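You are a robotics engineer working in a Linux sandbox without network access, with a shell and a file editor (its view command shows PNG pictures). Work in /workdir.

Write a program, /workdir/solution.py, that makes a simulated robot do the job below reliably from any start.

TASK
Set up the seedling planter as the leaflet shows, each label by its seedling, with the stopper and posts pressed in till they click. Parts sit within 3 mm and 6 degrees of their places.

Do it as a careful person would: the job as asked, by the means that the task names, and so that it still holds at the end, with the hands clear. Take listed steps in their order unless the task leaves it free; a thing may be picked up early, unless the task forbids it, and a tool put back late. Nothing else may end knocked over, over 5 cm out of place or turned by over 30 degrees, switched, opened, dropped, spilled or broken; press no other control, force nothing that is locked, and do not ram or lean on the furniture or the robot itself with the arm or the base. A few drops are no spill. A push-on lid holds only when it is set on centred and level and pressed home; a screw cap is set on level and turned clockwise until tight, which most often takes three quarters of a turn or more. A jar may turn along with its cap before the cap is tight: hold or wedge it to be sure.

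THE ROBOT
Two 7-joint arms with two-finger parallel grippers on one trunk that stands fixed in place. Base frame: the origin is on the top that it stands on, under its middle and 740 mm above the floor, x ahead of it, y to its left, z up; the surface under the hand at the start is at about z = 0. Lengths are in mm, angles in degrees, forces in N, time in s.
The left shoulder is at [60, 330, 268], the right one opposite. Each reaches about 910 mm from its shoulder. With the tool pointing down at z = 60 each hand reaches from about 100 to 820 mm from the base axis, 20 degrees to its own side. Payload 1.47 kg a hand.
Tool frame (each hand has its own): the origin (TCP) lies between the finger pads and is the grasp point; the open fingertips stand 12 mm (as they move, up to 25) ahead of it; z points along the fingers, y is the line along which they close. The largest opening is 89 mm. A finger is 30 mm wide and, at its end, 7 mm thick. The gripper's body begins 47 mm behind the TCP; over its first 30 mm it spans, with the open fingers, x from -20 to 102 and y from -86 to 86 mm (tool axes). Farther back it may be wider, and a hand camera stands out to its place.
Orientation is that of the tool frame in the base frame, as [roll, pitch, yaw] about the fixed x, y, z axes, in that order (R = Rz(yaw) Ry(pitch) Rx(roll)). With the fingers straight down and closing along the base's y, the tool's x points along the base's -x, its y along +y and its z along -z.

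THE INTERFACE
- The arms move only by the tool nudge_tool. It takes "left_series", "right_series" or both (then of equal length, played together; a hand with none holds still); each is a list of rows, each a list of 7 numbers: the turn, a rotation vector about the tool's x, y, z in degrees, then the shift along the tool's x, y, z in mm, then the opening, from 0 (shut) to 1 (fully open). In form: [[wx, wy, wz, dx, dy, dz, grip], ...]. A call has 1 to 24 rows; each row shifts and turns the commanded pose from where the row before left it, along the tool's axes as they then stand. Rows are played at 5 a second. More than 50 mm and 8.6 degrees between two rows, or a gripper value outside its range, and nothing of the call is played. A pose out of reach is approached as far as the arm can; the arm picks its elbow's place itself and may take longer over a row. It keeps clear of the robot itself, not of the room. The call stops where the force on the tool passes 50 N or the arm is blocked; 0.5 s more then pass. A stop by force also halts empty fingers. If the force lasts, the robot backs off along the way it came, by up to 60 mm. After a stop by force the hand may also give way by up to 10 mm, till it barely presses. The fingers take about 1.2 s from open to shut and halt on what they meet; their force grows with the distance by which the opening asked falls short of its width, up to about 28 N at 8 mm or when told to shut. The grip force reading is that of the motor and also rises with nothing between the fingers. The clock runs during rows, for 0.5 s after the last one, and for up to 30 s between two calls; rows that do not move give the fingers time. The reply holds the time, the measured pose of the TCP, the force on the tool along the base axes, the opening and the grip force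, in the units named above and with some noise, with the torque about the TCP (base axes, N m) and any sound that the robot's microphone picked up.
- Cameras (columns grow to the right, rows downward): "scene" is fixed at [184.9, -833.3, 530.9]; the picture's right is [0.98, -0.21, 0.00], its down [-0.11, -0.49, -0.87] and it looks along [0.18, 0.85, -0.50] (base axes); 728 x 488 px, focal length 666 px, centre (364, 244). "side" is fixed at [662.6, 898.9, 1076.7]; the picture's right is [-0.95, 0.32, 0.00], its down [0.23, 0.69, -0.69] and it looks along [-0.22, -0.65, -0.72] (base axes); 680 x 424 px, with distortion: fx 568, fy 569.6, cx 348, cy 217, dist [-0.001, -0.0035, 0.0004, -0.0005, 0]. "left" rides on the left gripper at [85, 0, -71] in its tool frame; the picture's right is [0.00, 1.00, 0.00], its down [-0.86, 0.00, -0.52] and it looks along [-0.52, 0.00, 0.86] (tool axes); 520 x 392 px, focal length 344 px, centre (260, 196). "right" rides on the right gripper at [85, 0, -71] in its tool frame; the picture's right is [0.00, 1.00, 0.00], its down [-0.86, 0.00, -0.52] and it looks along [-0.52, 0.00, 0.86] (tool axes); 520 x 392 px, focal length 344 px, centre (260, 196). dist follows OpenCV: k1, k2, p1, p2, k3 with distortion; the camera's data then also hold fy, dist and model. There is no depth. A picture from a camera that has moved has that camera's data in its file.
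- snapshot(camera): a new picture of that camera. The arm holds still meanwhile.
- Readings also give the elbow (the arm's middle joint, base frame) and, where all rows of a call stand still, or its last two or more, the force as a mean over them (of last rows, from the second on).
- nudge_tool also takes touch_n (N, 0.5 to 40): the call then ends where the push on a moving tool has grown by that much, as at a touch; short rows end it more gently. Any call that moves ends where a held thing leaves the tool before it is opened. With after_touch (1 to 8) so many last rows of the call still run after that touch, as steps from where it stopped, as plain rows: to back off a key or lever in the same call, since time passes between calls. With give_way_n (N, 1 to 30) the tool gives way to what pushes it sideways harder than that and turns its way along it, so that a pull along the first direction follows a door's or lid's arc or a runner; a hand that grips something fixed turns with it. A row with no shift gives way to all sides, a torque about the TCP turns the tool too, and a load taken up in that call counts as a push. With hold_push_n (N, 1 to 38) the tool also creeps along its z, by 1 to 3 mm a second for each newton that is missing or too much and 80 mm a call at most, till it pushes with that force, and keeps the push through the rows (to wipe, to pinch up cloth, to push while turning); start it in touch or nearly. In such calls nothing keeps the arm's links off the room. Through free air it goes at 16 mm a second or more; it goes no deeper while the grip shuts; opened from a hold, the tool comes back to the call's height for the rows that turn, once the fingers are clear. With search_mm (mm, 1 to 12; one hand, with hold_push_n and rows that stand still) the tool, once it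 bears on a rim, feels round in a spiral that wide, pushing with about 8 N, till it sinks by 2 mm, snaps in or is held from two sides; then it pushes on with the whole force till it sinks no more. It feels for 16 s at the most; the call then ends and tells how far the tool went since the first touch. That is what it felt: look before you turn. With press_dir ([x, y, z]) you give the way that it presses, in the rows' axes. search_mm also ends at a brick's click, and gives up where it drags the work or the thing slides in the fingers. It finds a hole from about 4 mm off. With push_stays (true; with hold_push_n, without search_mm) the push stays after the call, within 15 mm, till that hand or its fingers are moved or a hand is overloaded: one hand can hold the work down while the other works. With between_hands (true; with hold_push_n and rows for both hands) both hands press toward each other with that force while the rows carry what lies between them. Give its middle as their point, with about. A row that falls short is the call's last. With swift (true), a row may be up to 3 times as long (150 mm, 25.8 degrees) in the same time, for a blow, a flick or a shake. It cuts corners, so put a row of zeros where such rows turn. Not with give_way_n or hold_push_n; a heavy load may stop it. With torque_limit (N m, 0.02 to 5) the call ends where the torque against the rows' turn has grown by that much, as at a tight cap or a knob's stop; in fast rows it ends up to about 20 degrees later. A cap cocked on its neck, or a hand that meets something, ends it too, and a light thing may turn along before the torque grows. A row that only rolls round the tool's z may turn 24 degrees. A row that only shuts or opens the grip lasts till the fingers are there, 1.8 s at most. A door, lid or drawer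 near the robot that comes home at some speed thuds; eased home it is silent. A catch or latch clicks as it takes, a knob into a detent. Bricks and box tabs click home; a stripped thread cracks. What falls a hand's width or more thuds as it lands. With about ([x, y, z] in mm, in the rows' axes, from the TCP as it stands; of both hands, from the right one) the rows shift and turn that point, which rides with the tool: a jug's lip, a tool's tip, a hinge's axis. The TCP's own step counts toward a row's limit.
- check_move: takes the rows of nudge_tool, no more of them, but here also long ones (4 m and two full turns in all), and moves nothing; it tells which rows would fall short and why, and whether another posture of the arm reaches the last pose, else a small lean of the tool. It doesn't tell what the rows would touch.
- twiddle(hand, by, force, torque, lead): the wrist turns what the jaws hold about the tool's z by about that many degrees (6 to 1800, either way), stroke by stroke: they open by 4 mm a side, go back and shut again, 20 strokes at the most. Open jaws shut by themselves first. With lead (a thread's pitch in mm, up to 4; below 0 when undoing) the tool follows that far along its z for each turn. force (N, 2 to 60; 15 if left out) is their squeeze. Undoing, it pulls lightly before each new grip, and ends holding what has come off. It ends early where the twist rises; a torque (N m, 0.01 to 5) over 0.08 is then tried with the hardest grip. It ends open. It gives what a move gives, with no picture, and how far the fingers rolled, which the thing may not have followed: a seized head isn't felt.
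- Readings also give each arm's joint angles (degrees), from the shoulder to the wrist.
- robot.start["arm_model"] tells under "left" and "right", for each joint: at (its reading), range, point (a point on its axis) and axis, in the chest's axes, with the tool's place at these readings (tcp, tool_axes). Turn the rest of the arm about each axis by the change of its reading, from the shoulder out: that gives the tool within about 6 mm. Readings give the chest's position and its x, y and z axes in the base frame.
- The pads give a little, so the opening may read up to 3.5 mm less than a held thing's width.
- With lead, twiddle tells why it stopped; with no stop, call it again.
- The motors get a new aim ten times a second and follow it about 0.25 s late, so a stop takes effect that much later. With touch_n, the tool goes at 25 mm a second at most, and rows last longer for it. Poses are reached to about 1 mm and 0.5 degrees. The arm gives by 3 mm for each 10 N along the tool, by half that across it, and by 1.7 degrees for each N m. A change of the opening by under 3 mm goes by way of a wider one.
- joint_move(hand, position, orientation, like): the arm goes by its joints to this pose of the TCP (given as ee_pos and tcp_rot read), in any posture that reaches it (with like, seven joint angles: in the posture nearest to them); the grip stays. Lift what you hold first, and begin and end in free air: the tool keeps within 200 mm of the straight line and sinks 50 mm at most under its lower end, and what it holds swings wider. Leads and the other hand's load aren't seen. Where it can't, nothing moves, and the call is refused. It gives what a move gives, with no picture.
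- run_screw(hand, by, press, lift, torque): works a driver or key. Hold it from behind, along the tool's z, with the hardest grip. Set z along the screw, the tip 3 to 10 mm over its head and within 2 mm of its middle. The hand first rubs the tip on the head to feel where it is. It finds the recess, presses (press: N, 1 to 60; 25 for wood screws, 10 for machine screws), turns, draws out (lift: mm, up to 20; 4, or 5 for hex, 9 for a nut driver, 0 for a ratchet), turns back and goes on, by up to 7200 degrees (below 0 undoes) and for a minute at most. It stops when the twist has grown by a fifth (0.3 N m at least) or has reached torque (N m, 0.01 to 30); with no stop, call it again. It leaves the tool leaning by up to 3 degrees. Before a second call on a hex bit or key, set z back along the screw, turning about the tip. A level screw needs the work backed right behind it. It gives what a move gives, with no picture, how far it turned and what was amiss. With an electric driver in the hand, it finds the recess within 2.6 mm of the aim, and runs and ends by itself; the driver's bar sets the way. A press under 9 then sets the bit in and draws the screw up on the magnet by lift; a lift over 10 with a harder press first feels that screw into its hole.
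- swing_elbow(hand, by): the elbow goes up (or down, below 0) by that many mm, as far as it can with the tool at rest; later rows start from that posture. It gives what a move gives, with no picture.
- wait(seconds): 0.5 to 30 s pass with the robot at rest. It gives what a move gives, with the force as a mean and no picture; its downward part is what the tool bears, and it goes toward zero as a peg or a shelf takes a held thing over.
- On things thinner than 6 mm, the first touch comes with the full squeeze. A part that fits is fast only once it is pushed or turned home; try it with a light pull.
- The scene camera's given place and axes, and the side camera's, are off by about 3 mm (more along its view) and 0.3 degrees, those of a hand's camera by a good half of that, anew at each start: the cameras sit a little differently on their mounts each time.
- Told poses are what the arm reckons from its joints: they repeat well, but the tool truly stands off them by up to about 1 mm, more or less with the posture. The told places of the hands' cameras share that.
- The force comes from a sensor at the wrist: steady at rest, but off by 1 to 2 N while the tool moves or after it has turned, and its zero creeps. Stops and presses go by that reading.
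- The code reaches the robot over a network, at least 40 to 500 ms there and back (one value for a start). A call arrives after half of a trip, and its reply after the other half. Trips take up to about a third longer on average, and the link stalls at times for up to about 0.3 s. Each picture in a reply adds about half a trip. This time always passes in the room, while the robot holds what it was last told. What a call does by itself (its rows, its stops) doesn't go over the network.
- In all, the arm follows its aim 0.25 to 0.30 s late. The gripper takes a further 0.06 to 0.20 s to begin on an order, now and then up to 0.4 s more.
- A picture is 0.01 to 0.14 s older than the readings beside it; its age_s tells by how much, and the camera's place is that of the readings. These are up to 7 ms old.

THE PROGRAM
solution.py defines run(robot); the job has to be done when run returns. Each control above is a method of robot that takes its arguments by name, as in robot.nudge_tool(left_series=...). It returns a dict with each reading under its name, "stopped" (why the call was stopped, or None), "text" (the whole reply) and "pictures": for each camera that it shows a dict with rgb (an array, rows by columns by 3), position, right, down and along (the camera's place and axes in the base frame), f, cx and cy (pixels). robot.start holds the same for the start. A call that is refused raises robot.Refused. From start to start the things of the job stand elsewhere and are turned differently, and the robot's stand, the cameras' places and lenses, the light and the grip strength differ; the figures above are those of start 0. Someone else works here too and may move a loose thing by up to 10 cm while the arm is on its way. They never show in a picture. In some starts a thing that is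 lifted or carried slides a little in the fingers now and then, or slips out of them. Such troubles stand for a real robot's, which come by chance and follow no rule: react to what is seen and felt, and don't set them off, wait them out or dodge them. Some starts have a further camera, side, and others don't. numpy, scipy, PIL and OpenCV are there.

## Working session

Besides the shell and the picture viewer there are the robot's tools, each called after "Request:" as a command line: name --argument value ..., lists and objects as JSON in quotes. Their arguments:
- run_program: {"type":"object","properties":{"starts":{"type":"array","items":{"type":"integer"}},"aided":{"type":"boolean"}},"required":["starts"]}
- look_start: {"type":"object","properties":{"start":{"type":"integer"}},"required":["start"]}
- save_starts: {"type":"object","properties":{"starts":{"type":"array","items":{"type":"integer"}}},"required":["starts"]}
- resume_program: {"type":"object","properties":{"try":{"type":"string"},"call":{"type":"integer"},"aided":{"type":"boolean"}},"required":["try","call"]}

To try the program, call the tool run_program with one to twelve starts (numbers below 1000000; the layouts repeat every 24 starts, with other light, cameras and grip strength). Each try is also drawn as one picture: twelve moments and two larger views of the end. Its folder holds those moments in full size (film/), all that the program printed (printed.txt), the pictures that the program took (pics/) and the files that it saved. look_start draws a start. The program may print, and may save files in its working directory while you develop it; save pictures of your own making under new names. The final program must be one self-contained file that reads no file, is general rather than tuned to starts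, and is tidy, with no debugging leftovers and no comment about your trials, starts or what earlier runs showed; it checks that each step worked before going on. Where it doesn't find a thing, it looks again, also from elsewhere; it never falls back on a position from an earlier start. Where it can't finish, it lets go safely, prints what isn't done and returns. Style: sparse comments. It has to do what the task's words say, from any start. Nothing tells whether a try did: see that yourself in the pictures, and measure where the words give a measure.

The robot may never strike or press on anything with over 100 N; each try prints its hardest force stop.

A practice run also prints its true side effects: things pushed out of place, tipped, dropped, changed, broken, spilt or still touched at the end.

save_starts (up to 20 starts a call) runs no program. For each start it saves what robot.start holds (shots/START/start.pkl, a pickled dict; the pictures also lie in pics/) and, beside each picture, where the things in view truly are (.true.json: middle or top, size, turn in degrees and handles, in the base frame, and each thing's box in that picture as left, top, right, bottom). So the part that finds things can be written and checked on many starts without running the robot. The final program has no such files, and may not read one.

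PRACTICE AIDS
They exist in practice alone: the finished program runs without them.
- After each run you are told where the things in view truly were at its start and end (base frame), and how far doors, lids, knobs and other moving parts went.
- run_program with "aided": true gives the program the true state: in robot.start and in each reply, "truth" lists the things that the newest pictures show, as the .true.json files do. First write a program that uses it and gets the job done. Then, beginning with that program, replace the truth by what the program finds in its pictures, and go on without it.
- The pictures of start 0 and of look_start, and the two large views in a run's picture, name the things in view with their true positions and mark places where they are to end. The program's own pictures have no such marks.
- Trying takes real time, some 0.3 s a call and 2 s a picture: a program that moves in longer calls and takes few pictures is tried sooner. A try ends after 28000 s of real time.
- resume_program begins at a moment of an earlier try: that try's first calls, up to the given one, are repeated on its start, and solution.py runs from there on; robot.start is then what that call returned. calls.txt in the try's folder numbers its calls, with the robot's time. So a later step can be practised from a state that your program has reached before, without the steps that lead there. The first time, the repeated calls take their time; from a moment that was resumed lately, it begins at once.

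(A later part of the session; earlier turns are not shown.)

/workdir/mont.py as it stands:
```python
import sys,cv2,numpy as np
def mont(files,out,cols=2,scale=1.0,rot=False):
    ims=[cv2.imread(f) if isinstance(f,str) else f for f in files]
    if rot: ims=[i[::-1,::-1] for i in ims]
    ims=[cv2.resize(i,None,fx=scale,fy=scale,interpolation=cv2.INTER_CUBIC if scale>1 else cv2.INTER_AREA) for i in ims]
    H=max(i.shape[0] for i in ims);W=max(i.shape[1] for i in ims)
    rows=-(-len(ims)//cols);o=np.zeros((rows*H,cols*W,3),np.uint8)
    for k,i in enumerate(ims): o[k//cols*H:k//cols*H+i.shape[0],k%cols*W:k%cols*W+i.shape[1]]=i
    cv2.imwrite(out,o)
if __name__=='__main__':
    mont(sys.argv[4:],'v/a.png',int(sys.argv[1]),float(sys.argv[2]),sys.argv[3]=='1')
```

```bash
cd /workdir && cat src/20_motion.py src/30_parts.py
```

```text
# ---------------------------------------------------------------- moving

class Body:
    """The robot's calls, with the latest readings and the pose each hand was last told."""

    def __init__(self, robot):
        self.robot, self.reading = robot, robot.start
        chest = shift(*robot.start["chest position"])
        self.arms = {hand: Arm(robot.start["arm_model"][hand], chest) for hand in HANDS}
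        self.aim = {hand: self.pose(hand) for hand in HANDS}
        self.gap = {hand: self.opening(hand) for hand in HANDS}
        self.load = {hand: np.zeros((0, 4)) for hand in HANDS}

    def pose(self, hand):
        pose = shift(*self.reading[hand + "_ee_pos"])
        pose[:3, :3] = Rotation.from_euler("xyz", self.reading[hand + "_tcp_rot"], degrees=True).as_matrix()
        return pose

    def joints(self, hand):
        return np.array(self.reading[hand + "_joint angles"])

    def opening(self, hand):
        return float(np.clip(self.reading[hand + "_opening"], 0, FULL_GAP))

    def force(self, hand):
        return np.array(self.reading[hand + "_wrist_force"])

    def call(self, control, **arguments):
        self.reading = getattr(self.robot, control)(**arguments)
        for hand in HANDS:
            lag = inverse(self.aim[hand]) @ self.pose(hand)
            if length(place_of(lag)) > 1.3 or length(turn_of(lag)) > 0.6:
                self.aim[hand] = self.pose(hand)
        return self.reading["stopped"]

    def play(self, hand, steps, **options):
        """Plays steps (turn and shift in the tool's axes); returns why they stopped, if they did."""
        grip = float(np.clip(self.gap[hand] / FULL_GAP, 0, 1))
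        for first in range(0, len(steps), 24):
            rows = [[*map(float, step), grip] for step in steps[first:first + 24]]
            for row in rows:
                self.aim[hand] = self.aim[hand] @ shift(*row[3:6]) @ turn(*row[:3])
            try:
                stopped = self.call("nudge_tool", **{hand + "_series": rows}, **options)
            except self.robot.Refused as refusal:
                stopped = str(refusal)
            if stopped:
                self.aim[hand] = self.pose(hand)
                return stopped
        return None

    def steps(self, start, target, stride):
        spin, way = turn_of(inverse(start) @ target), place_of(target) - place_of(start)
        count = int(max(1, np.ceil(length(way) / stride), np.ceil(length(spin) / 6)))
        return [[*(spin / count), *(way / count @ (start @ turn(*(spin * i / count)))[:3, :3])] for i in range(count)]

    def glide(self, hand, target, stride=30.0, **options):
        return self.play(hand, self.steps(self.aim[hand], target, stride), **options)

    def set_gap(self, hand, gap):
        self.gap[hand] = gap
        return self.play(hand, [[0] * 6])

    def outline(self, hand, joints, gap=None, load=None):
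        """Centres and radii of the balls of an arm, its hand and its load, in that order."""
        arm = self.arms[hand]
        tool = np.vstack([hand_balls(self.opening(hand) if gap is None else gap),
                          self.load[hand] if load is None else load])
        poses = arm.pose(joints)
        centres = tool[:, :3] @ np.swapaxes(poses[..., :3, :3], -1, -2) + poses[..., None, :3, 3]
        return np.concatenate([arm.balls(joints), centres], -2), np.r_[arm.ball_radius, tool[:, 3]]

    def self_clearance(self, hand, centres, radii, other_joints=None):
        """The gap to the stand, the arm's own foot and upper arm, and the other arm."""
        arm, other = self.arms[hand], OTHER[hand]
        tool = len(arm.ball_radius)
        gap = np.minimum(clearance(centres, radii, STAND + self.arms[other].column),
                         clearance(centres[..., tool:, :], radii[tool:], arm.column))
        own = length(centres[..., tool:, None, :] - centres[..., None, :3, :]) - radii[tool:, None] - radii[:3]
        theirs, their_radii = self.outline(other, self.joints(other) if other_joints is None else other_joints)
        apart = length(centres[..., None, :] - theirs) - radii[:, None] - their_radii
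        return np.minimum(gap, np.minimum(own.min((-1, -2)) + 15, apart.min((-1, -2))))

    def room(self, hand, joints, solids, gap=None, load=None):
        """For each posture, the gap to the solids and the gap to the robot itself."""
        centres, radii = self.outline(hand, joints, gap, load)
        return clearance(centres[..., 2:, :], radii[2:], solids), self.self_clearance(hand, centres, radii)

    def posture_for(self, hand, pose, solids):
        swivels = np.array([0.0, -30, 30, -60, 60])
        joints, reached = self.arms[hand].postures(np.array([pose] * len(swivels)), swivels)
        good = np.flatnonzero(reached & (np.minimum(*self.room(hand, joints, solids)) > 8))
        return joints[good[0]] if len(good) else None

    def raised(self, hand, joints, height):
        arm = self.arms[hand]
        pose = arm.pose(joints)
        if pose[2, 3] > height - 15:
            return []
        pose[2, 3] = height
        lifted, reached = arm.reach(pose[None], joints[None])
        return [lifted[0]] if reached[0] and arm.slack(lifted[0]) > 1 else []

    def routes(self, hand, goal, solids):
        """Ways through joint space to the goal that keep clear of everything, the lowest first."""
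        def room(joints):
            to_things, to_itself = self.room(hand, joints, solids)
            return np.minimum(to_things, to_itself + 10)

        start = self.joints(hand)
        wanted = min(25.0, 0.8 * room(np.array([start, goal])).min() - 1)
        middle = (start + goal) / 2
        middle[:6] = middle[0] + middle[2], -12, 0, 100, 0, 90
        for detour, height in itertools.product(([], [middle]), (0, 170, 220, 280, 350, 420, 490)):
            stops = [start, *self.raised(hand, start, height), *detour, *self.raised(hand, goal, height), goal]
            legs = [np.linspace(a, b, int(abs(b - a).max() / 3) + 2) for a, b in zip(stops, stops[1:])]
            if all(room(leg).min() >= wanted for leg in legs):
                yield [q for a, b in zip(stops, stops[1:]) for q in np.linspace(a, b, int(abs(b - a)[0] / 80) + 2)[1:]]

    def swing(self, hand, pose, joints):
        angles = Rotation.from_matrix(pose[:3, :3]).as_euler("xyz", degrees=True)
        stopped = self.call("joint_move", hand=hand, position=place_of(pose).tolist(), orientation=angles.tolist(),
                            like=joints.tolist())
        self.aim[hand] = self.pose(hand)
        return stopped

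    def travel(self, hand, pose, solids, joints=None):
        """Brings a hand through free air to a pose."""
        joints = self.posture_for(hand, pose, solids) if joints is None else joints
        if joints is None:
            raise Trouble(f"the {hand} hand has no room at {place_of(pose).round()}")
        for skipped in range(5):
            route = next(itertools.islice(self.routes(hand, joints, solids), 2 * skipped, None), None)
            if route is None:
                break
            try:
                for stop in route:
                    stopped = self.swing(hand, pose if stop is route[-1] else self.arms[hand].pose(stop), stop)
                    if stopped:
                        raise Trouble(f"the {hand} arm was stopped on its way: {stopped}")
                return
            except self.robot.Refused:
                continue
        raise Trouble(f"the {hand} arm finds no way to {place_of(pose).round()}")
# ---------------------------------------------------------------- the kit

ALONG_PIECE = np.linspace(0.07, 0.93, 7)


def line(start, end, girth=0.0):
    """An edge as short pieces of points (x, y, z, girth); with a girth, the outline of a rod about it."""
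    start, end = np.array([*start, girth]), np.array([*end, girth])
    count = int(np.ceil(np.sqrt(length(end - start) / 3)))
    return start + (end - start) * (np.arange(count)[:, None] + ALONG_PIECE)[..., None] / count


def rod(radius, low, high):
    return np.vstack([line((0, 0, low), (0, 0, high), side * radius) for side in (1, -1)])


def ring(radius, z, x=0.0, y=0.0):
    count = 8 if radius < 7 else 12 if radius < 15 else 16
    angle = (np.arange(count)[:, None] + ALONG_PIECE) * 2 * np.pi / count
    return np.stack([x + radius * np.cos(angle), y + radius * np.sin(angle), z + 0 * angle, 0 * angle], -1)


def oblong(half_x, half_y, z, x=0.0, y=0.0, corner=0.0):
    a, b = half_x - corner, half_y - corner
    return np.vstack([line((x - a, y + side * half_y, z), (x + a, y + side * half_y, z)) for side in (1, -1)]
                     + [line((x + side * half_x, y - b, z), (x + side * half_x, y + b, z)) for side in (1, -1)])


class Kind:
    """A part's shape, with its origin under its middle, and how the fingers hold it."""

    def __init__(self, solids, edges, turns=(0,), grip=None, width=0.0, depth=0.0):
        self.solids, self.edges, self.turns = solids, np.vstack(edges), turns
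        self.grip, self.width, self.depth = grip, width, depth
        self.round = len(turns) > 2
        self.height = max(solid.corners()[:, 2].max() for solid in solids)
        self.middle = UP * self.height / 2
        self.points = np.vstack([solid.points(20) for solid in solids])

    def visible_edges(self, pose, view, solids):
        eye = apply(inverse(pose), place_of(view.pose))
        toward, girth = eye * [1, 1, 0] / length(eye[:2]), self.edges[..., 3:]
        near = np.minimum(abs(girth) / length(eye[:2]), 1)
        pieces = self.edges[..., :3] + abs(girth) * near * toward + girth * np.sqrt(1 - near ** 2) * np.cross(UP, toward)
        probes = pieces[:, ::3]
        seen = view.sees(apply(pose, probes), solids) & (near[:, ::3, 0] < 0.7)
        for solid in self.solids:
            seen &= ~solid.hides(probes + 2 * (eye - probes) / length(eye - probes)[..., None], eye, -0.2)
        return apply(pose, pieces[seen.all(1)])

    def held_by(self, yaw, pitch):
        """The tool's pose in the part's frame; a leaning finger reaches as deep with its lower corner."""
        corner = -15 * np.sign(pitch)
        lean = pointing_down([corner * np.interp(abs(pitch), (0, 30, 45), (1, 0.4, 0)), 0, 0], 0, pitch)
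        return upright(*self.grip, yaw) @ lean @ shift(-corner, 0, -fingertip(self.width))

    def tipped(self, lean):
        pivot = shift(*self.grip) @ shift(y=-np.sign(lean) * self.width / 2)
        return pivot @ turn(x=lean) @ inverse(pivot)


ANY_WAY, EITHER_WAY = range(0, 360, 15), (0, 180)
BEDS = {"basil": -97, "radish": -22, "squash": 53}
ENDS = (157, -157)

TROUGH = Kind([block(142, 55, 0, 65), *(block(15, 58, 0, 76, x) for x in ENDS)],
              [*(oblong(15, 58, 76, x, corner=5) for x in ENDS), *(ring(5.05, 75.4, x) for x in ENDS),
               *(line((-140, y, z), (140, y, z)) for y, z in ((-55, 0.8), (55, 0.8), (-56, 65), (56, 65)))])
DECK = Kind([block(141, 50, 0, 10), block(125, 7, 10, 22, y=-38)],
            [oblong(141, 50, 9.9, corner=5), oblong(140.5, 49.5, 0.5, corner=5), oblong(125, 7, 22, y=-38, corner=3), ring(8.7, 9.5, 114, 12),
             *(ring(22.25, 9.5, x, 12) for x in BEDS.values()), *(oblong(5.15, 2.1, 21.7, x, -38) for x in BEDS.values())],
            grip=(0, -38, 11.5), width=14, depth=18)
STOPPER = Kind([cylinder(8, 0, 9), cylinder(12.8, 9, 21), cylinder(11, 21, 23)],
               [ring(8, 1), ring(12.8, 9), ring(12.8, 21), ring(11, 23), rod(12.8, 9, 21), rod(8, 1, 9)],
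               ANY_WAY, grip=(0, 0, 11), width=26, depth=9)
CUP = Kind([cylinder(18.5, 0, 3), cylinder(21.7, 3, 40), cylinder(26.35, 40, 52)],
           [ring(26.3, 52), ring(26.35, 40.2), ring(18.4, 52), ring(21.7, 3), rod(26.35, 40, 52), rod(21.7, 3, 40)],
           ANY_WAY, grip=(0, 0, 42), width=52, depth=40)
SEEDLING = Kind([cylinder(15.8, 0, 65), cylinder(17, 76, 87)], [ring(15.8, 65), ring(14.4, 65.5), ring(15.7, 0.8), rod(15.9, 1, 65)],
                ANY_WAY, grip=(0, 0, 50.5), width=32, depth=48)
LABEL = Kind([block(5, 2, 0, 11), block(20, 2, 11, 37)],
             [oblong(19.9, 2, 36.7), oblong(19.8, 2, 11), np.vstack([line((x, y, 11), (x, y, 37)) for x in (-19.8, 19.8) for y in (-2, 2)])],
             grip=(0, 0, 17), width=4, depth=11)
POST = Kind([cylinder(4.9, 0, 12), cylinder(7.9, 12, 162), cylinder(4.9, 162, 174)],
            [rod(7.9, 12, 162), ring(7.9, 12), ring(7.9, 162), ring(3.7, 174), rod(4.9, 162, 173), ring(4.9, 1), rod(4.9, 1, 12)],
            ANY_WAY, grip=(0, 0, 130), width=16, depth=12)
BAR = Kind([block(135, 10, 0, 2.5), block(172, 22, 2.5, 18.5)],
           [oblong(172, 22, 18.1, corner=10), *(ring(5.05, 18.5, x) for x in ENDS), *(oblong(125, 1.5, 18.9, y=y) for y in (-12, -4, 4, 12))],
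           EITHER_WAY, grip=(0, 0, 4), width=44, depth=12)
LABEL_HOLDER = Kind([block(110, 20, 0, 18)], [oblong(110, 20, z, corner=5) for z in (0, 18)], EITHER_WAY)
POST_HOLDER = Kind([block(90, 30, 0, 20)], [*(oblong(90, 30, z, corner=5) for z in (0, 20)), ring(9.3, 19.6, -65)])
LEAFLET = Kind([Solid([-210, 0, -4], [210, 325, 0], pose=shift(0, -96, 3) @ turn(x=54)), block(180, 50, 0, 120, y=46)],
               [line((-210, -96, 3), (210, -96, 3))])


class Thing:
    def __init__(self, name, kind, pose):
        self.name, self.kind, self.host, self.local = name, kind, None, pose

    @property
    def pose(self):
        return self.local if self.host is None else self.host.pose @ self.local

    @pose.setter
    def pose(self, pose):
        self.local = pose if self.host is None else inverse(self.host.pose) @ pose

    def rest_on(self, host):
        pose, self.host = self.pose, host
        self.pose = pose

    def solids(self):
        return [solid.at(self.pose) for solid in self.kind.solids]
```

```bash
cd /workdir && cat src/40_seeing.py src/60_planning.py
```

```text
# ---------------------------------------------------------------- pictures

class View:
    """A picture from a hand's camera, with the tool's pose at that moment."""

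    def __init__(self, picture, tool, mount, gap):
        self.rgb = np.asarray(picture["rgb"], np.float32)
        self.focal, self.centre = picture["f"], np.array([picture["cx"], picture["cy"]]) - 0.5
        self.size = np.array(self.rgb.shape[1::-1])
        self.tool, self.mount, self.gap = tool, mount, gap

    @property
    def pose(self):
        return self.tool @ self.mount

    def project(self, points):
        pose = self.pose
        local = (points - pose[:3, 3]) @ pose[:3, :3]
        return local[..., :2] / np.maximum(local[..., 2:], 1e-3) * self.focal + self.centre

    def rays(self, pixels):
        return np.concatenate([(pixels - self.centre) / self.focal, np.ones_like(pixels[..., :1])], -1)

    def sees(self, points, solids=(), border=4):
        pixels, eye = self.project(points), place_of(self.pose)
        seen = ((pixels > border) & (pixels < self.size - 1 - border)).all(-1)
        for solid in [*solids, *(finger.at(self.tool) for finger in finger_solids(self.gap))]:
            seen[seen] = ~solid.hides(points[seen], eye)
        return seen


def sample(image, pixels, smoothness=cv2.INTER_CUBIC):
    flat = np.clip(pixels, -9, 9999).astype(np.float32).reshape(len(pixels), -1, 2)
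    values = cv2.remap(image, flat, None, smoothness, borderMode=cv2.BORDER_REPLICATE)
    return values.reshape(pixels.shape[:-1] + image.shape[2:])


def table_matches(views, middle):
    """Spots of the table's grain that two views show: both views' numbers and both pixels."""
    axis, half, reach = np.arange(-380, 380, 1.2), 15, 8
    ground = np.stack(np.meshgrid(axis + middle[0], axis + middle[1], 0.0), -1)[:, :, 0]
    grains, usable = [], []
    for view in views:
        seen = sample(view.rgb, view.project(ground)).clip(0)
        grey, smooth = np.log(seen.mean(2) + 10), cv2.blur(seen, (3, 3))
        grains.append(cv2.GaussianBlur(grey, (0, 0), 1) - cv2.GaussianBlur(grey, (0, 0), 4))
        plain = (smooth.min(2) > 0.6 * smooth.max(2)) & (smooth.max(2) > 30) & view.sees(ground)
        plain &= view.pose[2, 3] > 0.55 * length(ground - place_of(view.pose))
        usable.append(cv2.erode(plain.astype(np.uint8), np.ones((41, 41)), borderValue=0))
    matches = []
    for row, column in itertools.product(range(30, len(axis) - 30, 24), repeat=2):
        spot = ground[row, column]
        showing = sorted((i for i, mask in enumerate(usable) if mask[row, column]),
                         key=lambda i: length(place_of(views[i].pose) - spot))
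        for other in showing[1:]:
            patch, field = (grains[i][row - r:row + r + 1, column - r:column + r + 1]
                            for i, r in ((showing[0], half), (other, half + reach)))
            likeness = cv2.matchTemplate(field, patch, cv2.TM_CCOEFF_NORMED)
            _, best, _, (u, v) = cv2.minMaxLoc(likeness)
            if best < 0.8 or min(u, v) == 0 or max(u, v) == 2 * reach:
                continue
            (a, b, c), (d, _, f), (g, h, i) = likeness[v - 1:v + 2, u - 1:u + 2]
            skew = (c + g - a - i) / 4
            bend = np.array([[2 * best - d - f, skew], [skew, 2 * best - b - h]])
            if np.linalg.eigvalsh(bend)[0] > 0.08:
                step = (np.linalg.solve(bend, [(f - d) / 2, (h - b) / 2]) + [u - reach, v - reach]) * 1.2
                matches.append([showing[0], other, *views[showing[0]].project(spot), *views[other].project(spot + [*step, 0])])
    return np.array(matches).reshape(-1, 6)


def calibrate(views, middle):
    """The camera's mount, and the table's height, with which the views agree on the table's grain."""
    matches = table_matches(views, middle)
    numbers, rays = matches[:, :2].astype(int), views[0].rays(matches[:, 2:].reshape(-1, 2, 2))
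    spread = np.r_[2, 2, 3, 0.2, 0.2, 0.2, 1, [0.25, 0.25, 0.25, 0.03, 0.03, 0.03] * len(views)]

    def misfit(scaled):
        change = scaled * spread
        poses = np.array([view.tool @ CAMERA_MOUNT @ nudged(change[:6] + own)
                          for view, own in zip(views, change[7:].reshape(-1, 6))])[numbers]
        ways = (poses[..., :3, :3] @ rays[..., None])[..., 0]
        spots = poses[..., :2, 3] + ways[..., :2] * (change[6] - poses[..., 2:3, 3]) / ways[..., 2:]
        apart = (spots[:, 0] - spots[:, 1]).ravel() / 0.15
        return np.r_[apart / (1 + (apart / softness) ** 2) ** 0.4, scaled]

    found = np.zeros(len(spread))
    for softness in (20, 2):
        found = least_squares(misfit, found, max_nfev=30).x
    return CAMERA_MOUNT @ nudged(found[:6] * spread[:6]), found[6] * spread[6]


def edge_profiles(view, pieces, reach):
    """How sharply the colour changes across each piece of edge, every half pixel out to reach."""
    pixels = view.project(pieces)
    along = np.gradient(pixels, axis=1)
    across = along[..., ::-1] * [1, -1] / (length(along)[..., None] + 1e-9)
    offsets = np.arange(-2 * reach - 1, 2 * reach + 2) / 2
    colours = sample(view.rgb, pixels[:, :, None] + across[:, :, None] * offsets[:, None])
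    change = colours[:, :, 2:] - colours[:, :, :-2]
    change = 3 * change - 2 * change.mean(-1, keepdims=True)
    steady = np.maximum(length(change.mean(1)) - 0.5 * length(change.std(1)), 0)
    return steady / (colours.mean((1, 2, 3))[:, None] + 40), across


def fit_edges(kind, pose, views, spread, solids=(), frame=None):
    """Moves a pose until the kind's edges lie on those in the views.

    spread: how far off the pose may be, along and about the axes of frame.
    Returns the pose, the share of the visible edges that were found, and their number.
    """
    frame = shift(*apply(pose, kind.middle)) if frame is None else frame
    spread, rest = np.array(spread, float), inverse(frame) @ pose
    dice, state = np.random.default_rng(0), np.zeros(6)
    for rough in (True, False, False):
        now = frame @ nudged(state * spread) @ rest
        moves = [frame @ nudged((state + step) * spread) @ rest @ inverse(now) for step in np.eye(6) * 0.01]
        reach = 45 if rough else 6
        strengths, slopes, scales = [], [], []
        for view in views:
            pieces = kind.visible_edges(now, view, solids)
            if len(pieces):
                strength, across = edge_profiles(view, pieces, reach)
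                pixels = view.project(pieces)
                strengths.append(strength)
                slopes.append(np.stack([((view.project(apply(move, pieces)) - pixels) * across).sum(-1).mean(1) / 0.01
                                        for move in moves], 1))
                scales.append(view.focal / length(pieces[:, 0] - place_of(view.pose)))
        if not strengths:
            return pose, 0.0, 0
        strength, slope, scale = np.vstack(strengths).astype(np.float32), np.vstack(slopes), np.concatenate(scales)
        rows, offsets = np.arange(len(slope)), np.arange(-2 * reach, 2 * reach + 1) / 2
        step = np.zeros(6)
        if rough:
            trials, width = dice.normal(size=(2500, 6)), max(np.median(length(slope)), 1.0)
            evidence = strength / (strength + 0.12)
            for scatter in (0.25, 0.12, 0.06, 0.03, 0.015):
                blurred = cv2.GaussianBlur(evidence, (0, 1), max(1.2 * scatter * width, 1.0))
                columns = np.rint(2 * (trials @ slope.T + reach)).astype(int).clip(0, 4 * reach)
                best = trials[np.argsort(0.15 * (trials ** 2).sum(1) - blurred[rows, columns].sum(1))[:40]]
                trials = np.vstack([best, best.repeat(25, 0) + scatter * dice.normal(size=(1000, 6))])
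            step = best[0]
        before, after = np.roll(strength, 1, 1), np.roll(strength, -1, 1)
        peak = (strength > before) & (strength >= after) & (strength > 0.04) & (abs(offsets) < reach)
        places = offsets + np.where(peak, (after - before) / (4 * (2 * strength - before - after) + 1e-9), 0)
        noise = np.hypot(0.25, 0.1 * scale)
        for window in (4, 3, 2.5, 2.5, 2.5):
            off = (places - (slope @ step)[:, None]) / (window * noise[:, None])
            trust = peak * strength / (strength + 0.1) / (1 + off ** 2) ** 2
            chosen = trust.argmax(1)
            weight = trust[rows, chosen] / (2 * noise) ** 2
            step = np.linalg.solve((slope.T * weight) @ slope + np.eye(6), (slope.T * weight) @ places[rows, chosen] - state)
        state = state + step
    found = (peak & (strength > 0.1) & (abs(places - (slope @ step)[:, None]) < 2.5 * noise[:, None])).any(1)
    return frame @ nudged(state * spread) @ rest, found.mean(), found.sum()
# ---------------------------------------------------------------- choosing a hand and a grip

TABLE = block(3000, 3000, -100, 0)
HOVER = 50
Stance = collections.namedtuple("Stance", "cost pose joints room")
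Plan = collections.namedtuple("Plan", "cost hand grip take leave")


def looking_at(point, distance, yaw, pitch):
    pose = pointing_down([0, 0, 0], yaw, pitch)
    return shift(*(point - apply(pose @ CAMERA_MOUNT, [0, 0, distance]))) @ pose


def parking(hand):
    return looking_at([300, 640 * SIDE[hand], 0], 520, 80 * SIDE[hand], 31)


class Planner:
    def __init__(self, body):
        self.body = body
        self.parked = {hand: body.arms[hand].postures(parking(hand)[None], np.zeros(1))[0][0] for hand in HANDS}

    def stance(self, hand, kind, pose, grip, solids, leans=(0,)):
        """The turn of the part and the posture above it that leave the most room; None if there is none."""
        arm = self.body.arms[hand]
        turns, leans, swivels = grid(kind.turns, leans, (0, -35, 35, -70, 70)).T
        tools = np.array([pose @ turn(z=angle) @ kind.tipped(lean) @ grip for angle, lean in zip(turns, leans)])
        fits = (abs(tools[:, 2, 1]) < 0.2) & (tools[:, 2, 2] < -0.4)
        if not fits.any():
            return None
        swivels, tools = swivels[fits], tools[fits]
        hovers = shift(z=kind.depth + HOVER) @ tools
        above, fits = arm.postures(hovers, swivels)
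        if not fits.any():
            return None
        swivels, tools, hovers, above = swivels[fits], tools[fits], hovers[fits], above[fits]
        down, fits = arm.reach(tools, above)
        centres, radii = self.body.outline(hand, np.linspace(down, above, 3), kind.width + 10, np.zeros((0, 4)))
        lowest = (centres[0, :, :, 2] - radii).min(-1)
        if not (fits & (lowest > 0.5)).any():
            return None
        tall = [solid for solid in solids if solid.corners()[:, 2].max() > max(lowest[fits].min(), 0.5)]
        fingers = clearance(centres[:, :, radii == 0], 0, tall).min(0)
        bulk = clearance(centres[:, :, radii > 0], radii[radii > 0], solids).min(0)
        itself = self.body.self_clearance(hand, centres[::2], radii, self.parked[OTHER[hand]]).min(0)
        sight = np.linspace((hovers @ CAMERA_MOUNT)[:, :3, 3], tools[:, :3, 3] - 15 * UP, 12, axis=1)
        hidden = clearance(sight, 0, tall) < 5
        stretch = length(hovers[:, :3, 3] - 250 * hovers[:, :3, 2] - arm.shoulder)
        fits &= (lowest > 0.5) & (fingers > 1) & (bulk > 3) & (itself > 5) & (arm.slack(down) > 3)
        cost = (20 / (abs(fingers) + 1) + 60 / (abs(bulk) + 2) + 120 / (abs(itself) + 2) + 30 / (abs(arm.slack(down)) + 1)
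                + abs(swivels) / 40 + (above[:, 6] / 150) ** 2 + 2 * hidden + np.maximum(stretch - 620, 0) / 30
                + 60 * abs(tools[:, 2, 1]))
        best = np.argmin(np.where(fits, cost, np.inf))
        return Stance(cost[best], tools[best] @ inverse(grip), above[best], min(fingers[best], bulk[best])) if fits[best] else None

    def plan(self, kind, pose, goal, solids, pitches, hands=HANDS):
        plans = []
        for hand, yaw, pitch in itertools.product(hands, (0,) if len(kind.turns) > 1 else (0, 180), pitches):
            if plans and min(plan.cost for plan in plans) < 6 + abs(pitch) / 2:
                continue
            grip = kind.held_by(yaw, pitch)
            take = self.stance(hand, kind, pose, grip, solids, (0, -10, 10) if kind in (BAR, DECK) else (0,))
            leave = take and self.stance(hand, kind, goal, grip, solids)
            if leave:
                plans.append(Plan(take.cost + leave.cost + abs(pitch) / 2, hand, grip, take, leave))
        return min(plans, key=lambda plan: plan.cost, default=None)
```

```bash
cd /workdir && cat exp_phys.py dev_truth.py dev_log.py data.py
```

```text
def run(robot):
    b=Body(robot); P=Planner(b); shots=[]
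    def snap(h,tag):
        b.call('wait',seconds=0.5)
        r=robot.snapshot(camera=h); shots.append(dict(tag=tag,hand=h,pic=r['pictures'][h],pose=b.pose(h),gap=b.opening(h),joints={k:b.joints(k) for k in HANDS},truth=r['truth'])); return true_things(r['truth'])
    def upd(seen,*ts):
        for t in ts:
            c=[s for s in seen if s.name==t.name]
            if c: t.pose=min(c,key=lambda s:length(place_of(s.pose)-place_of(t.pose))).pose
    def tell(t):
        c=[x for x in shots[-1]['truth'] if x['name']==t.name]
        if c: x=min(c,key=lambda x:length(x['centre']-place_of(t.pose))); print('   TRUE',shots[-1]['tag'],x['centre'],x['yaw'],x['tilt'],x['foot_top_z'],'think',place_of(t.pose).round(1),round(yaw_of(t.pose),1))
    blanket=[block(2000,2000,-50,190)]
    for h in HANDS:
        p=b.pose(h); p[2,3]=max(p[2,3],380); b.glide(h,p,45)
    for h in sorted(HANDS,key=lambda h:-SIDE[h]*b.pose(h)[1,3]): b.travel(h,parking(h),blanket)
    for h in ('right','left'):
        for t,dist,yaw,pitch in [((430,430),500,0,31),((330,150),520,-10,0),((330,130),520,-90,31),((370,170),520,-150,0),((400,400),520,-100,-10),((380,380),520,120,-10)]:
            b.travel(h,looking_at([t[0],t[1]*SIDE[h],0],dist,yaw*SIDE[h],pitch),blanket); snap(h,'survey')
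        b.travel(h,parking(h),blanket)
    things=true_things({(t['name'],tuple(np.round(np.array(t['centre'])/3))):t for s in shots for t in s['truth']}.values())
    try:
      for k,(th,host,seat) in enumerate(true_steps(things)):
        sol=lambda:[TABLE]+[x for t in things if t is not th for x in t.solids()]
        kind=th.kind
        if kind is DECK and abs(th.pose[0,3]-260)<2:
            kind.width=41; kind.grip=(16.5,12,1.5); kind.held_by=lambda yaw,pitch,f=kind.held_by:f(yaw+90,pitch)
        p=P.plan(kind,th.pose,host.pose@seat,sol(),(0,-15,15,-30,30)); h=p.hand; lift=shift(z=kind.depth+HOVER)
        print('STEP',k,th.name,h,round(p.cost),'pitch',round(180-tilt_of(p.grip)),'lean',round(tilt_of(p.take.pose)))
        if abs(b.joints(OTHER[h])-P.parked[OTHER[h]]).max()>10: b.travel(OTHER[h],parking(OTHER[h]),sol()+th.solids())
        b.set_gap(h,kind.width+2*np.clip(p.take.room+3,5,9))
        b.travel(h,lift@p.take.pose@p.grip,sol()+th.solids(),p.take.joints)
        old=th.pose; upd(snap(h,f'{k} hover'),th)
        tool=th.pose@inverse(old)@p.take.pose@p.grip
        b.glide(h,lift@tool); b.glide(h,shift(z=30)@tool); b.glide(h,tool,5,touch_n=6)
        snap(h,f'{k} low')
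        b.set_gap(h,0); snap(h,f'{k} shut'); tell(th)
        b.glide(h,shift(z=20)@tool,5); b.glide(h,lift@tool,20); th.pose=b.pose(h)@inverse(p.grip); snap(h,f'{k} lifted'); tell(th)
        b.load[h]=np.c_[apply(inverse(p.grip),kind.points),np.zeros(len(kind.points))]
        b.travel(h,lift@p.leave.pose@p.grip,sol(),p.leave.joints)
        old=host.pose; upd(snap(h,f'{k} over'),host); th.pose=b.pose(h)@inverse(p.grip); tell(th)
        tool=host.pose@inverse(old)@p.leave.pose@p.grip
        if host.kind.round: tool=shift(*(place_of(host.pose)-place_of(old)))@p.leave.pose@p.grip
        print('   goal',place_of(tool).round(1),round(yaw_of(tool),1))
        b.glide(h,shift(z=kind.depth+8)@tool,15); th.pose=b.pose(h)@inverse(p.grip); snap(h,f'{k} near'); tell(th)
        b.glide(h,shift(z=-6)@tool,3,touch_n=4)
        high=b.pose(h)[2,3]-tool[2,3]; print('   high',round(high,1))
        if high>4:
            b.play(h,[[0]*6]*3,hold_push_n=10,search_mm=4,press_dir=(-tool[2,:3]).tolist()); print('   high',round(b.pose(h)[2,3]-tool[2,3],1))
        if kind in(STOPPER,POST):
            for f in (12,20,30):
                b.play(h,[[0]*6]*3,hold_push_n=f,press_dir=(-tool[2,:3]).tolist()); print('   high',round(b.pose(h)[2,3]-tool[2,3],1))
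        b.aim[h]=b.pose(h); th.pose=b.pose(h)@inverse(p.grip)
        b.set_gap(h,kind.width+10); b.load[h]=np.zeros((0,4))
        b.glide(h,lift@b.aim[h],15); seen=snap(h,f'{k} done'); tell(th); upd(seen,th); th.rest_on(host)
    finally:
        pickle.dump(dict(shots=shots,start=dict(robot.start)),open('survey.pkl','wb'))
    print(' '*3000)
KINDS_T={'planter trough':TROUGH,'planter deck':DECK,'net cup':CUP,'seedling':SEEDLING,'label':LABEL,'grow light bar':BAR,'filler stopper':STOPPER,'lamp post':POST,'post holder':POST_HOLDER,'leaflet':LEAFLET,'label holder':LABEL_HOLDER}
def true_things(T):
    out=[]
    for t in T:
        k=KINDS_T.get(t['name']) or KINDS_T.get(t['name'].split()[-1])
        if k is None: continue
        out.append(Thing(t['name'],k,upright(*t['centre'][:2],t['foot_top_z'][0],t['yaw']+(90 if k is POST_HOLDER else 0))))
        out[-1].tilt=t['tilt']
        if t['tilt']>170: out[-1].local=out[-1].local@shift(z=k.height)@turn(x=180)
    return out
def true_steps(things):
    N=lambda n:[t for t in things if t.name==n]
    tr,=N('planter trough'); dk,=N('planter deck'); cups=N('net cup')
    S=[(dk,tr,shift(z=59)),(N('filler stopper')[0],dk,shift(114,12,-2))]
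    S+=[(c,dk,shift(x,12,-32)) for c,x in zip(cups,BEDS.values())]
    S+=[(N(n+' seedling')[0],c,shift(z=3)) for c,n in zip(cups,BEDS)]
    S+=[(N(n+' label')[0],dk,shift(x,-38,9)) for n,x in BEDS.items()]
    S+=[(p,tr,shift(x,0,64)) for p,x in zip(N('lamp post'),(157,-157))]
    return S+[(N('grow light bar')[0],tr,shift(z=226))]
import pickle, time
np.set_printoptions(precision=2, suppress=True, linewidth=200)
_call = Body.call
def _logged(self, control, **a):
    hand = a.get('hand') or ('left' if 'left_series' in a else 'right' if 'right_series' in a else getattr(self, '_h', 'left'))
    self._h = hand
    opt = {k: v for k, v in a.items() if k not in ('hand', 'left_series', 'right_series', 'like', 'orientation', 'position')}
    rows = a.get(hand + '_series')
    what = f"{len(rows)}x{np.sum(rows, 0)[:6].round(1)} g{rows[-1][6] * 88.7:.0f}" if rows else np.round(a.get('position', []), 1)
    try:
        out = _call(self, control, **a)
    except self.robot.Refused as e:
        print('  # REFUSED', control, hand, what, np.round(a.get('like', [])), e); raise
    L = self.reading
    extra = [l for l in L['text'].split('\n') if not l.startswith(('left_', 'right_', 'chest', 'clock')) and 'joints allow' not in l]
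    print(f"  # {L['clock']} {control[:5]} {hand[0]} {what} {opt or ''} -> {L[hand + '_ee_pos']} {L[hand + '_tcp_rot']} F{L[hand + '_wrist_force']} T{L[hand + '_wrist_torque']} o{L[hand + '_opening']}/{L[hand + '_grasp_force']}", np.round(L[hand + '_joint angles']) if control == 'joint_move' else '', extra or '')
    return out
Body.call = _logged
from lib import *
import pickle,os,time
from mont import mont
np.set_printoptions(precision=2,suppress=True,linewidth=170)
exec(open('dev_truth.py').read())
RUNS=['007_start%d'%s for s in(5,7,10,16,19,20,21,23)]+['008_start%d'%s for s in(0,1,14)]
def told(pic):
    T=shift(*pic['position']); T[:3,:3]=Rotation.from_matrix(np.array([pic['right'],pic['down'],pic['along']]).T).as_matrix(); return T
def views(run,redo=False):
    d=pickle.load(open(f'runs/{run}/survey.pkl','rb')); out=[]; f=f'runs/{run}/cal.pkl'
    cal=pickle.load(open(f,'rb')) if os.path.exists(f) and not redo else {}
    for h in HANDS:
        S=[s for s in d['shots'] if s['hand']==h]
        tools=[told(s['pic'])@inverse(CAMERA_MOUNT) for s in S]
        off=np.median([place_of(t)-place_of(s['pose']) for t,s in zip(tools,S)],0)
        vs=[]
        for s,t in zip(S,tools):
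            v=View(s['pic'],shift(*-off)@t,CAMERA_MOUNT,s['gap']); v.tag=s.get('tag','survey'); v.hand=h; v.truth=s['truth']; v.joints=s['joints']; vs.append(v)
        if h not in cal: cal[h]=calibrate([v for v in vs if v.tag=='survey'],(330,300*SIDE[h]))
        for v in vs: v.mount=cal[h][0]; v.tool=shift(z=-cal[h][1])@v.tool; v.table=cal[h][1]
        out+=vs
    pickle.dump(cal,open(f,'wb'))
    return out
def six(T): return np.r_[place_of(T),turn_of(T)]
def draw(v,kind,pose,solids=(),size=480,pad=12,box=None,gamma=.8):
    P=kind.visible_edges(pose,v,solids); uv=v.project(P)
    if box is None:
        if not len(P): return np.zeros((size,size,3),np.uint8)
        lo,hi=uv.min((0,1))-pad,uv.max((0,1))+pad; c=(lo+hi)/2; w=(hi-lo).max()
    else: c,w=np.array(box[:2]),box[2]
    k=size/w; g=(np.arange(size)-size/2)/k
    im=(255*(sample(v.rgb,np.stack(np.meshgrid(g+c[0],g+c[1]),-1)).clip(0,255)/255)**gamma).astype(np.uint8)[:,:,::-1].copy()
    for p in ((uv-c)*k+size/2)[:,1::2].reshape(-1,2): cv2.circle(im,tuple(np.rint(p*8).astype(int).tolist()),6,(255,255,0),-1,cv2.LINE_AA,3)
    return im
if __name__=='__main__':
    for r in RUNS:
        t=time.time(); vs=views(r,True)
        for h in HANDS:
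            v=[v for v in vs if v.hand==h][0]; print(r,h,six(inverse(CAMERA_MOUNT)@v.mount),round(v.table,2),round(time.time()-t))
NAMES=['planter deck','filler stopper']+['net cup']*3+[n+' seedling' for n in BEDS]+[n+' label' for n in BEDS]+['lamp post']*2+['grow light bar']
def target(v,name=None):
    T=true_things(v.truth); name=name or NAMES[int(v.tag.split()[0])]
    c=[t for t in T if t.name==name]
    if not c: return None,None
    t=min(c,key=lambda t:length(place_of(t.pose)[:2]-place_of(v.tool)[:2]))
    return t,[s for o in T if o is not t for s in o.solids()]
```

```bash
cd /workdir && cat exp_meas.py t_col.py t_plan.py mock.py; ls runs shots; ls runs/008_start0 | head; ls shots/0 shots/0/pics
```

```text
def run(robot):
    b=Body(robot); P=Planner(b); shots=[]
    def snap(h,tag):
        b.call('wait',seconds=0.5)
        r=robot.snapshot(camera=h); shots.append(dict(tag=tag,hand=h,pic=r['pictures'][h],pose=b.pose(h),other=b.pose(OTHER[h]),gap=b.opening(h),joints={k:b.joints(k) for k in HANDS},truth=r['truth'])); return true_things(r['truth'])
    blanket=[block(2000,2000,-50,190)]
    for h in HANDS:
        p=b.pose(h); p[2,3]=max(p[2,3],380); b.glide(h,p,45)
    for h in sorted(HANDS,key=lambda h:-SIDE[h]*b.pose(h)[1,3]): b.travel(h,parking(h),blanket)
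    tr=[t for t in robot.start['truth'] if t['name']=='planter trough'][0]
    if tr['yaw']==59:
        for h in HANDS:
            s=SIDE[h]; A=b.arms[h]
            for yaw in (-30,-90):
              b.travel(h,pointing_down([300,-100*s,300],yaw*s),blanket)
              for y in (150,75,0,-75,-140,-200):
               for z in (65,160,300):
                lo,hi=-20,260; txt=''
                for i in range(5):
                    x=(lo+hi)/2; a=b.aim[h]; m=pointing_down([260,y*s,z],yaw*s); t=pointing_down([x,y*s,z],yaw*s)
                    r=robot.check_move(**{h+'_series':[[0,0,0,*place_of(inverse(a)@m),.7],[0,0,0,*place_of(inverse(m)@t),.7]]})
                    f=[v for k,v in r.items() if 'fall short' in k]
                    if f and f[0] and 'row' in str(f[0]) and 'no row' not in str(f[0]): lo=x; txt=f
                    else: hi=x
                q,ok=A.reach(pointing_down([hi,y*s,z],yaw*s)[None],[b.joints(h)]); c,rr=b.outline(h,q,62)
                print('PROBE',h,yaw,y,z,hi,b.self_clearance(h,c,rr),clearance(c,rr,STAND),txt)
            print(r['text'])
            b.travel(h,parking(h),blanket); break
        rng=np.random.default_rng(0); h='left'
        for i in range(24):
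            t=pointing_down([rng.uniform(280,450),rng.uniform(-100,250),260],rng.uniform(-150,90))
            b.travel(h,shift(z=30)@t,blanket); b.glide(h,t,10); out=[]
            for k in range(6):
                e=place_of(t)-place_of(b.pose(h)); out.append(e[:2].round(1))
                b.play(h,b.steps(b.aim[h],shift(*(e[:2]*(0,.5,1)[i%3]),-(0,1)[i//3%2])@b.aim[h],5)+[[0]*6]*2)
            b.glide(h,shift(z=-3)@b.aim[h],1.5,touch_n=4); out.append((place_of(t)-place_of(b.pose(h)))[:2].round(1))
            print('SETTLE',(0,.5,1)[i%3],i//3%2,*out)
        print(' '*3000); return
    for h in ('right','left'):
        for t,dist,yaw,pitch in [((430,430),500,0,31),((330,150),520,-10,0),((330,130),520,-90,31),((370,170),520,-150,0),((400,400),520,-100,-10),((380,380),520,120,-10)]:
            b.travel(h,looking_at([t[0],t[1]*SIDE[h],0],dist,yaw*SIDE[h],pitch),blanket); snap(h,'survey')
        b.travel(h,parking(h),blanket)
    things=true_things({(t['name'],tuple(np.round(np.array(t['centre'])/3))):t for s in shots for t in s['truth']}.values())
    sol=[TABLE]+[x for t in things for x in t.solids()]
    try:
      for k,(th,host,seat) in enumerate(true_steps(things)):
        if k not in ((1,2,5) if tr['yaw']==-90 else (9,11,13)): continue
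        kind=th.kind
        if kind is STOPPER: kind.grip=(0,0,17); kind.width=16
        p=P.plan(kind,th.pose,th.pose,[TABLE]+[x for t in things if t is not th for x in t.solids()],(0,-15,15)); h=p.hand; o=OTHER[h]; lift=shift(z=kind.depth+HOVER)
        print('STEP',k,th.name,h)
        b.set_gap(h,kind.width+18); tool=p.take.pose@p.grip
        b.travel(h,lift@tool,sol,p.take.joints); b.glide(h,tool,8); b.set_gap(h,0); b.glide(h,lift@tool,10)
        show=pointing_down([400,0,420],90*SIDE[h]); b.travel(h,show,[block(2000,2000,-50,20)]+sol); snap(h,f'{k} lifted')
        for rot in (0,90) if k in(0,9,13) else (0,):
          b.glide(h,show@turn(z=rot*SIDE[h])); pose=b.pose(h)@inverse(p.grip)
          for z in ((10,150) if kind is POST else (kind.height/2,)):
            for d in ((330,) if k in(0,13) else (140,160,190,230,280)):
                try: b.travel(o,looking_at(apply(pose,[0,0,z]),d-(80 if rot and d>300 else 0),90*SIDE[o],-59),blanket); snap(o,f'{k} side{rot}_{z:.0f}'); break
                except Trouble as e: print(e)
        b.travel(o,parking(o),blanket)
        if kind is STOPPER:
            A=pointing_down([400,0,300],-90*SIDE[h],90); b.travel(h,A,sol); pose=b.pose(h)@inverse(p.grip)
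            B=A@shift(z=25+3+fingertip(26))@turn(x=180)
            for r in (0,90,-90):
                try: b.set_gap(o,44); b.travel(o,B@turn(z=r)@shift(z=-70),sol)
                except Trouble as e: print(e); continue
                snap(o,f'1 meet{r}'); print('MEET',r,b.glide(o,B@turn(z=r),5,touch_n=4),place_of(inverse(B)@b.pose(o))); snap(o,f'1 met{r}')
                if r==-90: b.set_gap(o,0); b.set_gap(h,40)
                b.glide(o,B@turn(z=r)@shift(z=-110),20); snap(o,f'1 back{r}')
            b.travel(o,parking(o),blanket); b.travel(h,parking(h),blanket)
            b.travel(o,pointing_down([200,60,40],0),sol); b.set_gap(o,60); b.travel(o,parking(o),sol); continue
        b.travel(h,lift@tool,sol,p.take.joints); b.glide(h,tool,4,touch_n=4); b.set_gap(h,kind.width+18); b.glide(h,lift@tool,20)
        b.set_gap(h,88); b.travel(h,parking(h),sol)
    except Exception as e: print('EXC',repr(e))
    pickle.dump(dict(shots=shots,start=dict(robot.start)),open('survey.pkl','wb'))
    print(' '*3000)
from data import *
import sys
acc=collections.defaultdict(list); rng=np.random.default_rng(0)
def white(v):
    p=v.rgb[::4,::4].reshape(-1,3); p=p[(p.min(1)>.6*p.max(1))&(p.max(1)>55)]; return np.median(p,0)
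for run in RUNS:
  VS=views(run); W={}
  for h in HANDS:
    w=np.array([white(v) for v in VS if v.hand==h and v.tag=='survey']); W[h]=np.median(w/w[:,1:2],0); print(W[h],w[:,1].min().round(),w[:,1].max().round(),end='; ')
  for v in VS:
    if v.tag.split()[-1] not in('survey','hover','done'): continue
    T=true_things(v.truth); f=np.log(cv2.GaussianBlur(v.rgb,(0,0),.8)/(W[v.hand]*white(v)[1])+.04); f=np.dstack([f[...,0]-f[...,1],f[...,1]-f[...,2],f.max(2)])
    sol=[s for o in T for s in o.solids()]; e=place_of(v.pose)
    def add(n,P):
        P=np.array(P); ok=v.sees(P+1.5*(e-P)/length(e-P)[:,None],sol)&(length(P-e)<700)
        if ok.any(): acc[n].append(sample(f,v.project(P[ok])))
    add('table',np.c_[rng.uniform(130,600,200),rng.uniform(-350,350,200),np.zeros(200)])
    for t in T:
        k=t.kind; l=apply(inverse(t.pose),e); d=l*[1,1,0]/length(l[:2]); side=length(l[:2])/length(l)>.3; A=lambda n,P:add(n,apply(t.pose,P))
        if k is TROUGH: A('wood',grid(ENDS,(-40,-20,20,40),[76])); A('clay',grid((-100,-80,80,100),(-55,55),[30])) if abs(l[1])>200 else 0; A('clayin',grid((-80,0,80),(-30,0,30),[65])) if v.tag=='survey' else 0; A('plate',grid((-50,-25,0,25,50),[-55],[31])) if l[1]<-200 else 0
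        if k is DECK: A('deck',grid((-130,-60,15,90,130),(-20,10,42),[10]))
        if k is BAR: A('bar',grid((-140,140),(-12,0,12),[18.5]))
        if k is CUP: A('cup',ring(22.5,52)[:,3,:3])
        if k is STOPPER: A('stopper',[[0,0,23],d*12.8+UP*15])
        if k is SEEDLING and side: A(t.name,[d*16+UP*z for z in(15,30,45)])
        if k is LABEL and abs(l[1])/length(l)>.3: A(t.name,grid((-10,0,10),(-2,2),(18,31)))
        if k is LABEL_HOLDER: A('wood2',grid((-40,40),(-10,10),[18]))
        if k is POST_HOLDER: A('wood3',grid((-35,35,80),(-20,20),[20]))
        if k is POST and side: A('post',[d*8+UP*z for z in(50,90,130)])
        if k is LEAFLET: A('leaflet',apply(k.solids[0].pose,grid((-180,-40,190),(25,60,300),[4])))
print()
for n,a in sorted(acc.items()):
    a=np.vstack(a); print(n.ljust(16),len(a),*[np.percentile(a[:,i],[2,15,50,85,98]) for i in range(3)])
from lib import *
exec(open('dev_truth.py').read())
import mock,tab,time,sys
for s in range(24):
    b=Body(mock.Mock(s)); P=Planner(b); things=true_things(tab.truth(s)); out=[]; t0=time.time()
    for th,host,seat in true_steps(things):
        sol=[TABLE]+[x for t in things if t is not th for x in t.solids()]
        p=P.plan(th.kind,th.pose,host.pose@seat,sol,(0,-15,15,-30,30))
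        out.append(th.name.split()[-1][:3]+':'+(f"{p.hand[0]}{p.cost:.0f}"+(f"/p{tilt_of(p.grip)-180:.0f}" if tilt_of(p.grip)<179 else '') if p else 'NONE'))
        th.host=host; th.local=seat
    print(s,' '.join(out),round(time.time()-t0))
import pickle,numpy as np,importlib,sys
from scipy.spatial.transform import Rotation
import lib
class Mock:
    class Refused(Exception): pass
    def __init__(s,n):
        s.start=pickle.load(open(f'/workdir/shots/{n}/start.pkl','rb')); s.t=0
        s.A={h:lib.Arm(s.start['arm_model'][h],lib.shift(*s.start['chest position'])) for h in lib.HANDS}
        s.q={h:np.array(s.start[h+'_joint angles']) for h in lib.HANDS}; s.o={h:88.7 for h in lib.HANDS}
    def reply(s,stopped=None):
        s.t+=1; d={'stopped':stopped,'text':'','clock':s.t,'pictures':{},'truth':[]}
        for h in lib.HANDS:
            T=s.A[h].pose(s.q[h]); d.update({h+'_ee_pos':T[:3,3].round(1).tolist(),h+'_tcp_rot':Rotation.from_matrix(T[:3,:3]).as_euler('xyz',degrees=True).round(1).tolist(),h+'_joint angles':s.q[h].tolist(),h+'_opening':s.o[h],h+'_grasp_force':0,h+'_wrist_force':[0,0,0],h+'_wrist_torque':[0,0,0]})
        return d
    def wait(s,seconds): return s.reply()
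    def snapshot(s,camera): return {'pictures':{camera:s.start['pictures'][camera]},'truth':[]}
    def joint_move(s,hand,position,orientation,like):
        T=lib.shift(*position); T[:3,:3]=Rotation.from_euler('xyz',orientation,degrees=True).as_matrix()
        q,ok=s.A[hand].reach(T[None],[like])
        if not ok[0]: raise s.Refused('no')
        s.q[hand]=q[0]; return s.reply()
    def nudge_tool(s,left_series=None,right_series=None,**kw):
        for h,rows in(('left',left_series),('right',right_series)):
            T=s.A[h].pose(s.q[h])
            for r in rows or []:
                assert np.linalg.norm(r[:3])<8.6 and np.linalg.norm(r[3:6])<50 and 0<=r[6]<=1
                T=T@lib.shift(*r[3:6])@lib.turn(*r[:3]); q,ok=s.A[h].reach(T[None],[s.q[h]]); s.q[h]=q[0]; s.o[h]=r[6]*88.7
                if not ok[0] or s.A[h].slack(q[0])<0: print('MOCK: falls short',h,T[:3,3].round(),q[0].round())
        return s.reply()
if __name__=='__main__':
    import runpy,os; f=runpy.run_path('solution.py')['run']; os.makedirs('/tmp/m',exist_ok=True); os.chdir('/tmp/m')
    for n in sys.argv[1:]: print('START',n); f(Mock(int(n)))
runs:
003_start0
004_start0
005_start0
007_start10
007_start16
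007_start19
007_start20
007_start21
007_start23
007_start5
007_start7
008_start0
008_start1
008_start14
008_start7
009_start0
009_start14
009_start7
010_start0

shots:
0
1
10
11
12
13
14
15
16
17
18
19
2
20
21
22
23
3
4
5
6
7
8
9
cal.pkl
calls.txt
film
film.png
pics
printed.txt
solution.py
survey.pkl
shots/0:
pics
start.pkl

shots/0/pics:
000_left.json
000_left.png
000_left.true.json
000_right.json
000_right.png
000_right.true.json
000_scene.json
000_scene.png
000_scene.true.json
000_side.json
000_side.png
000_side.true.json
```

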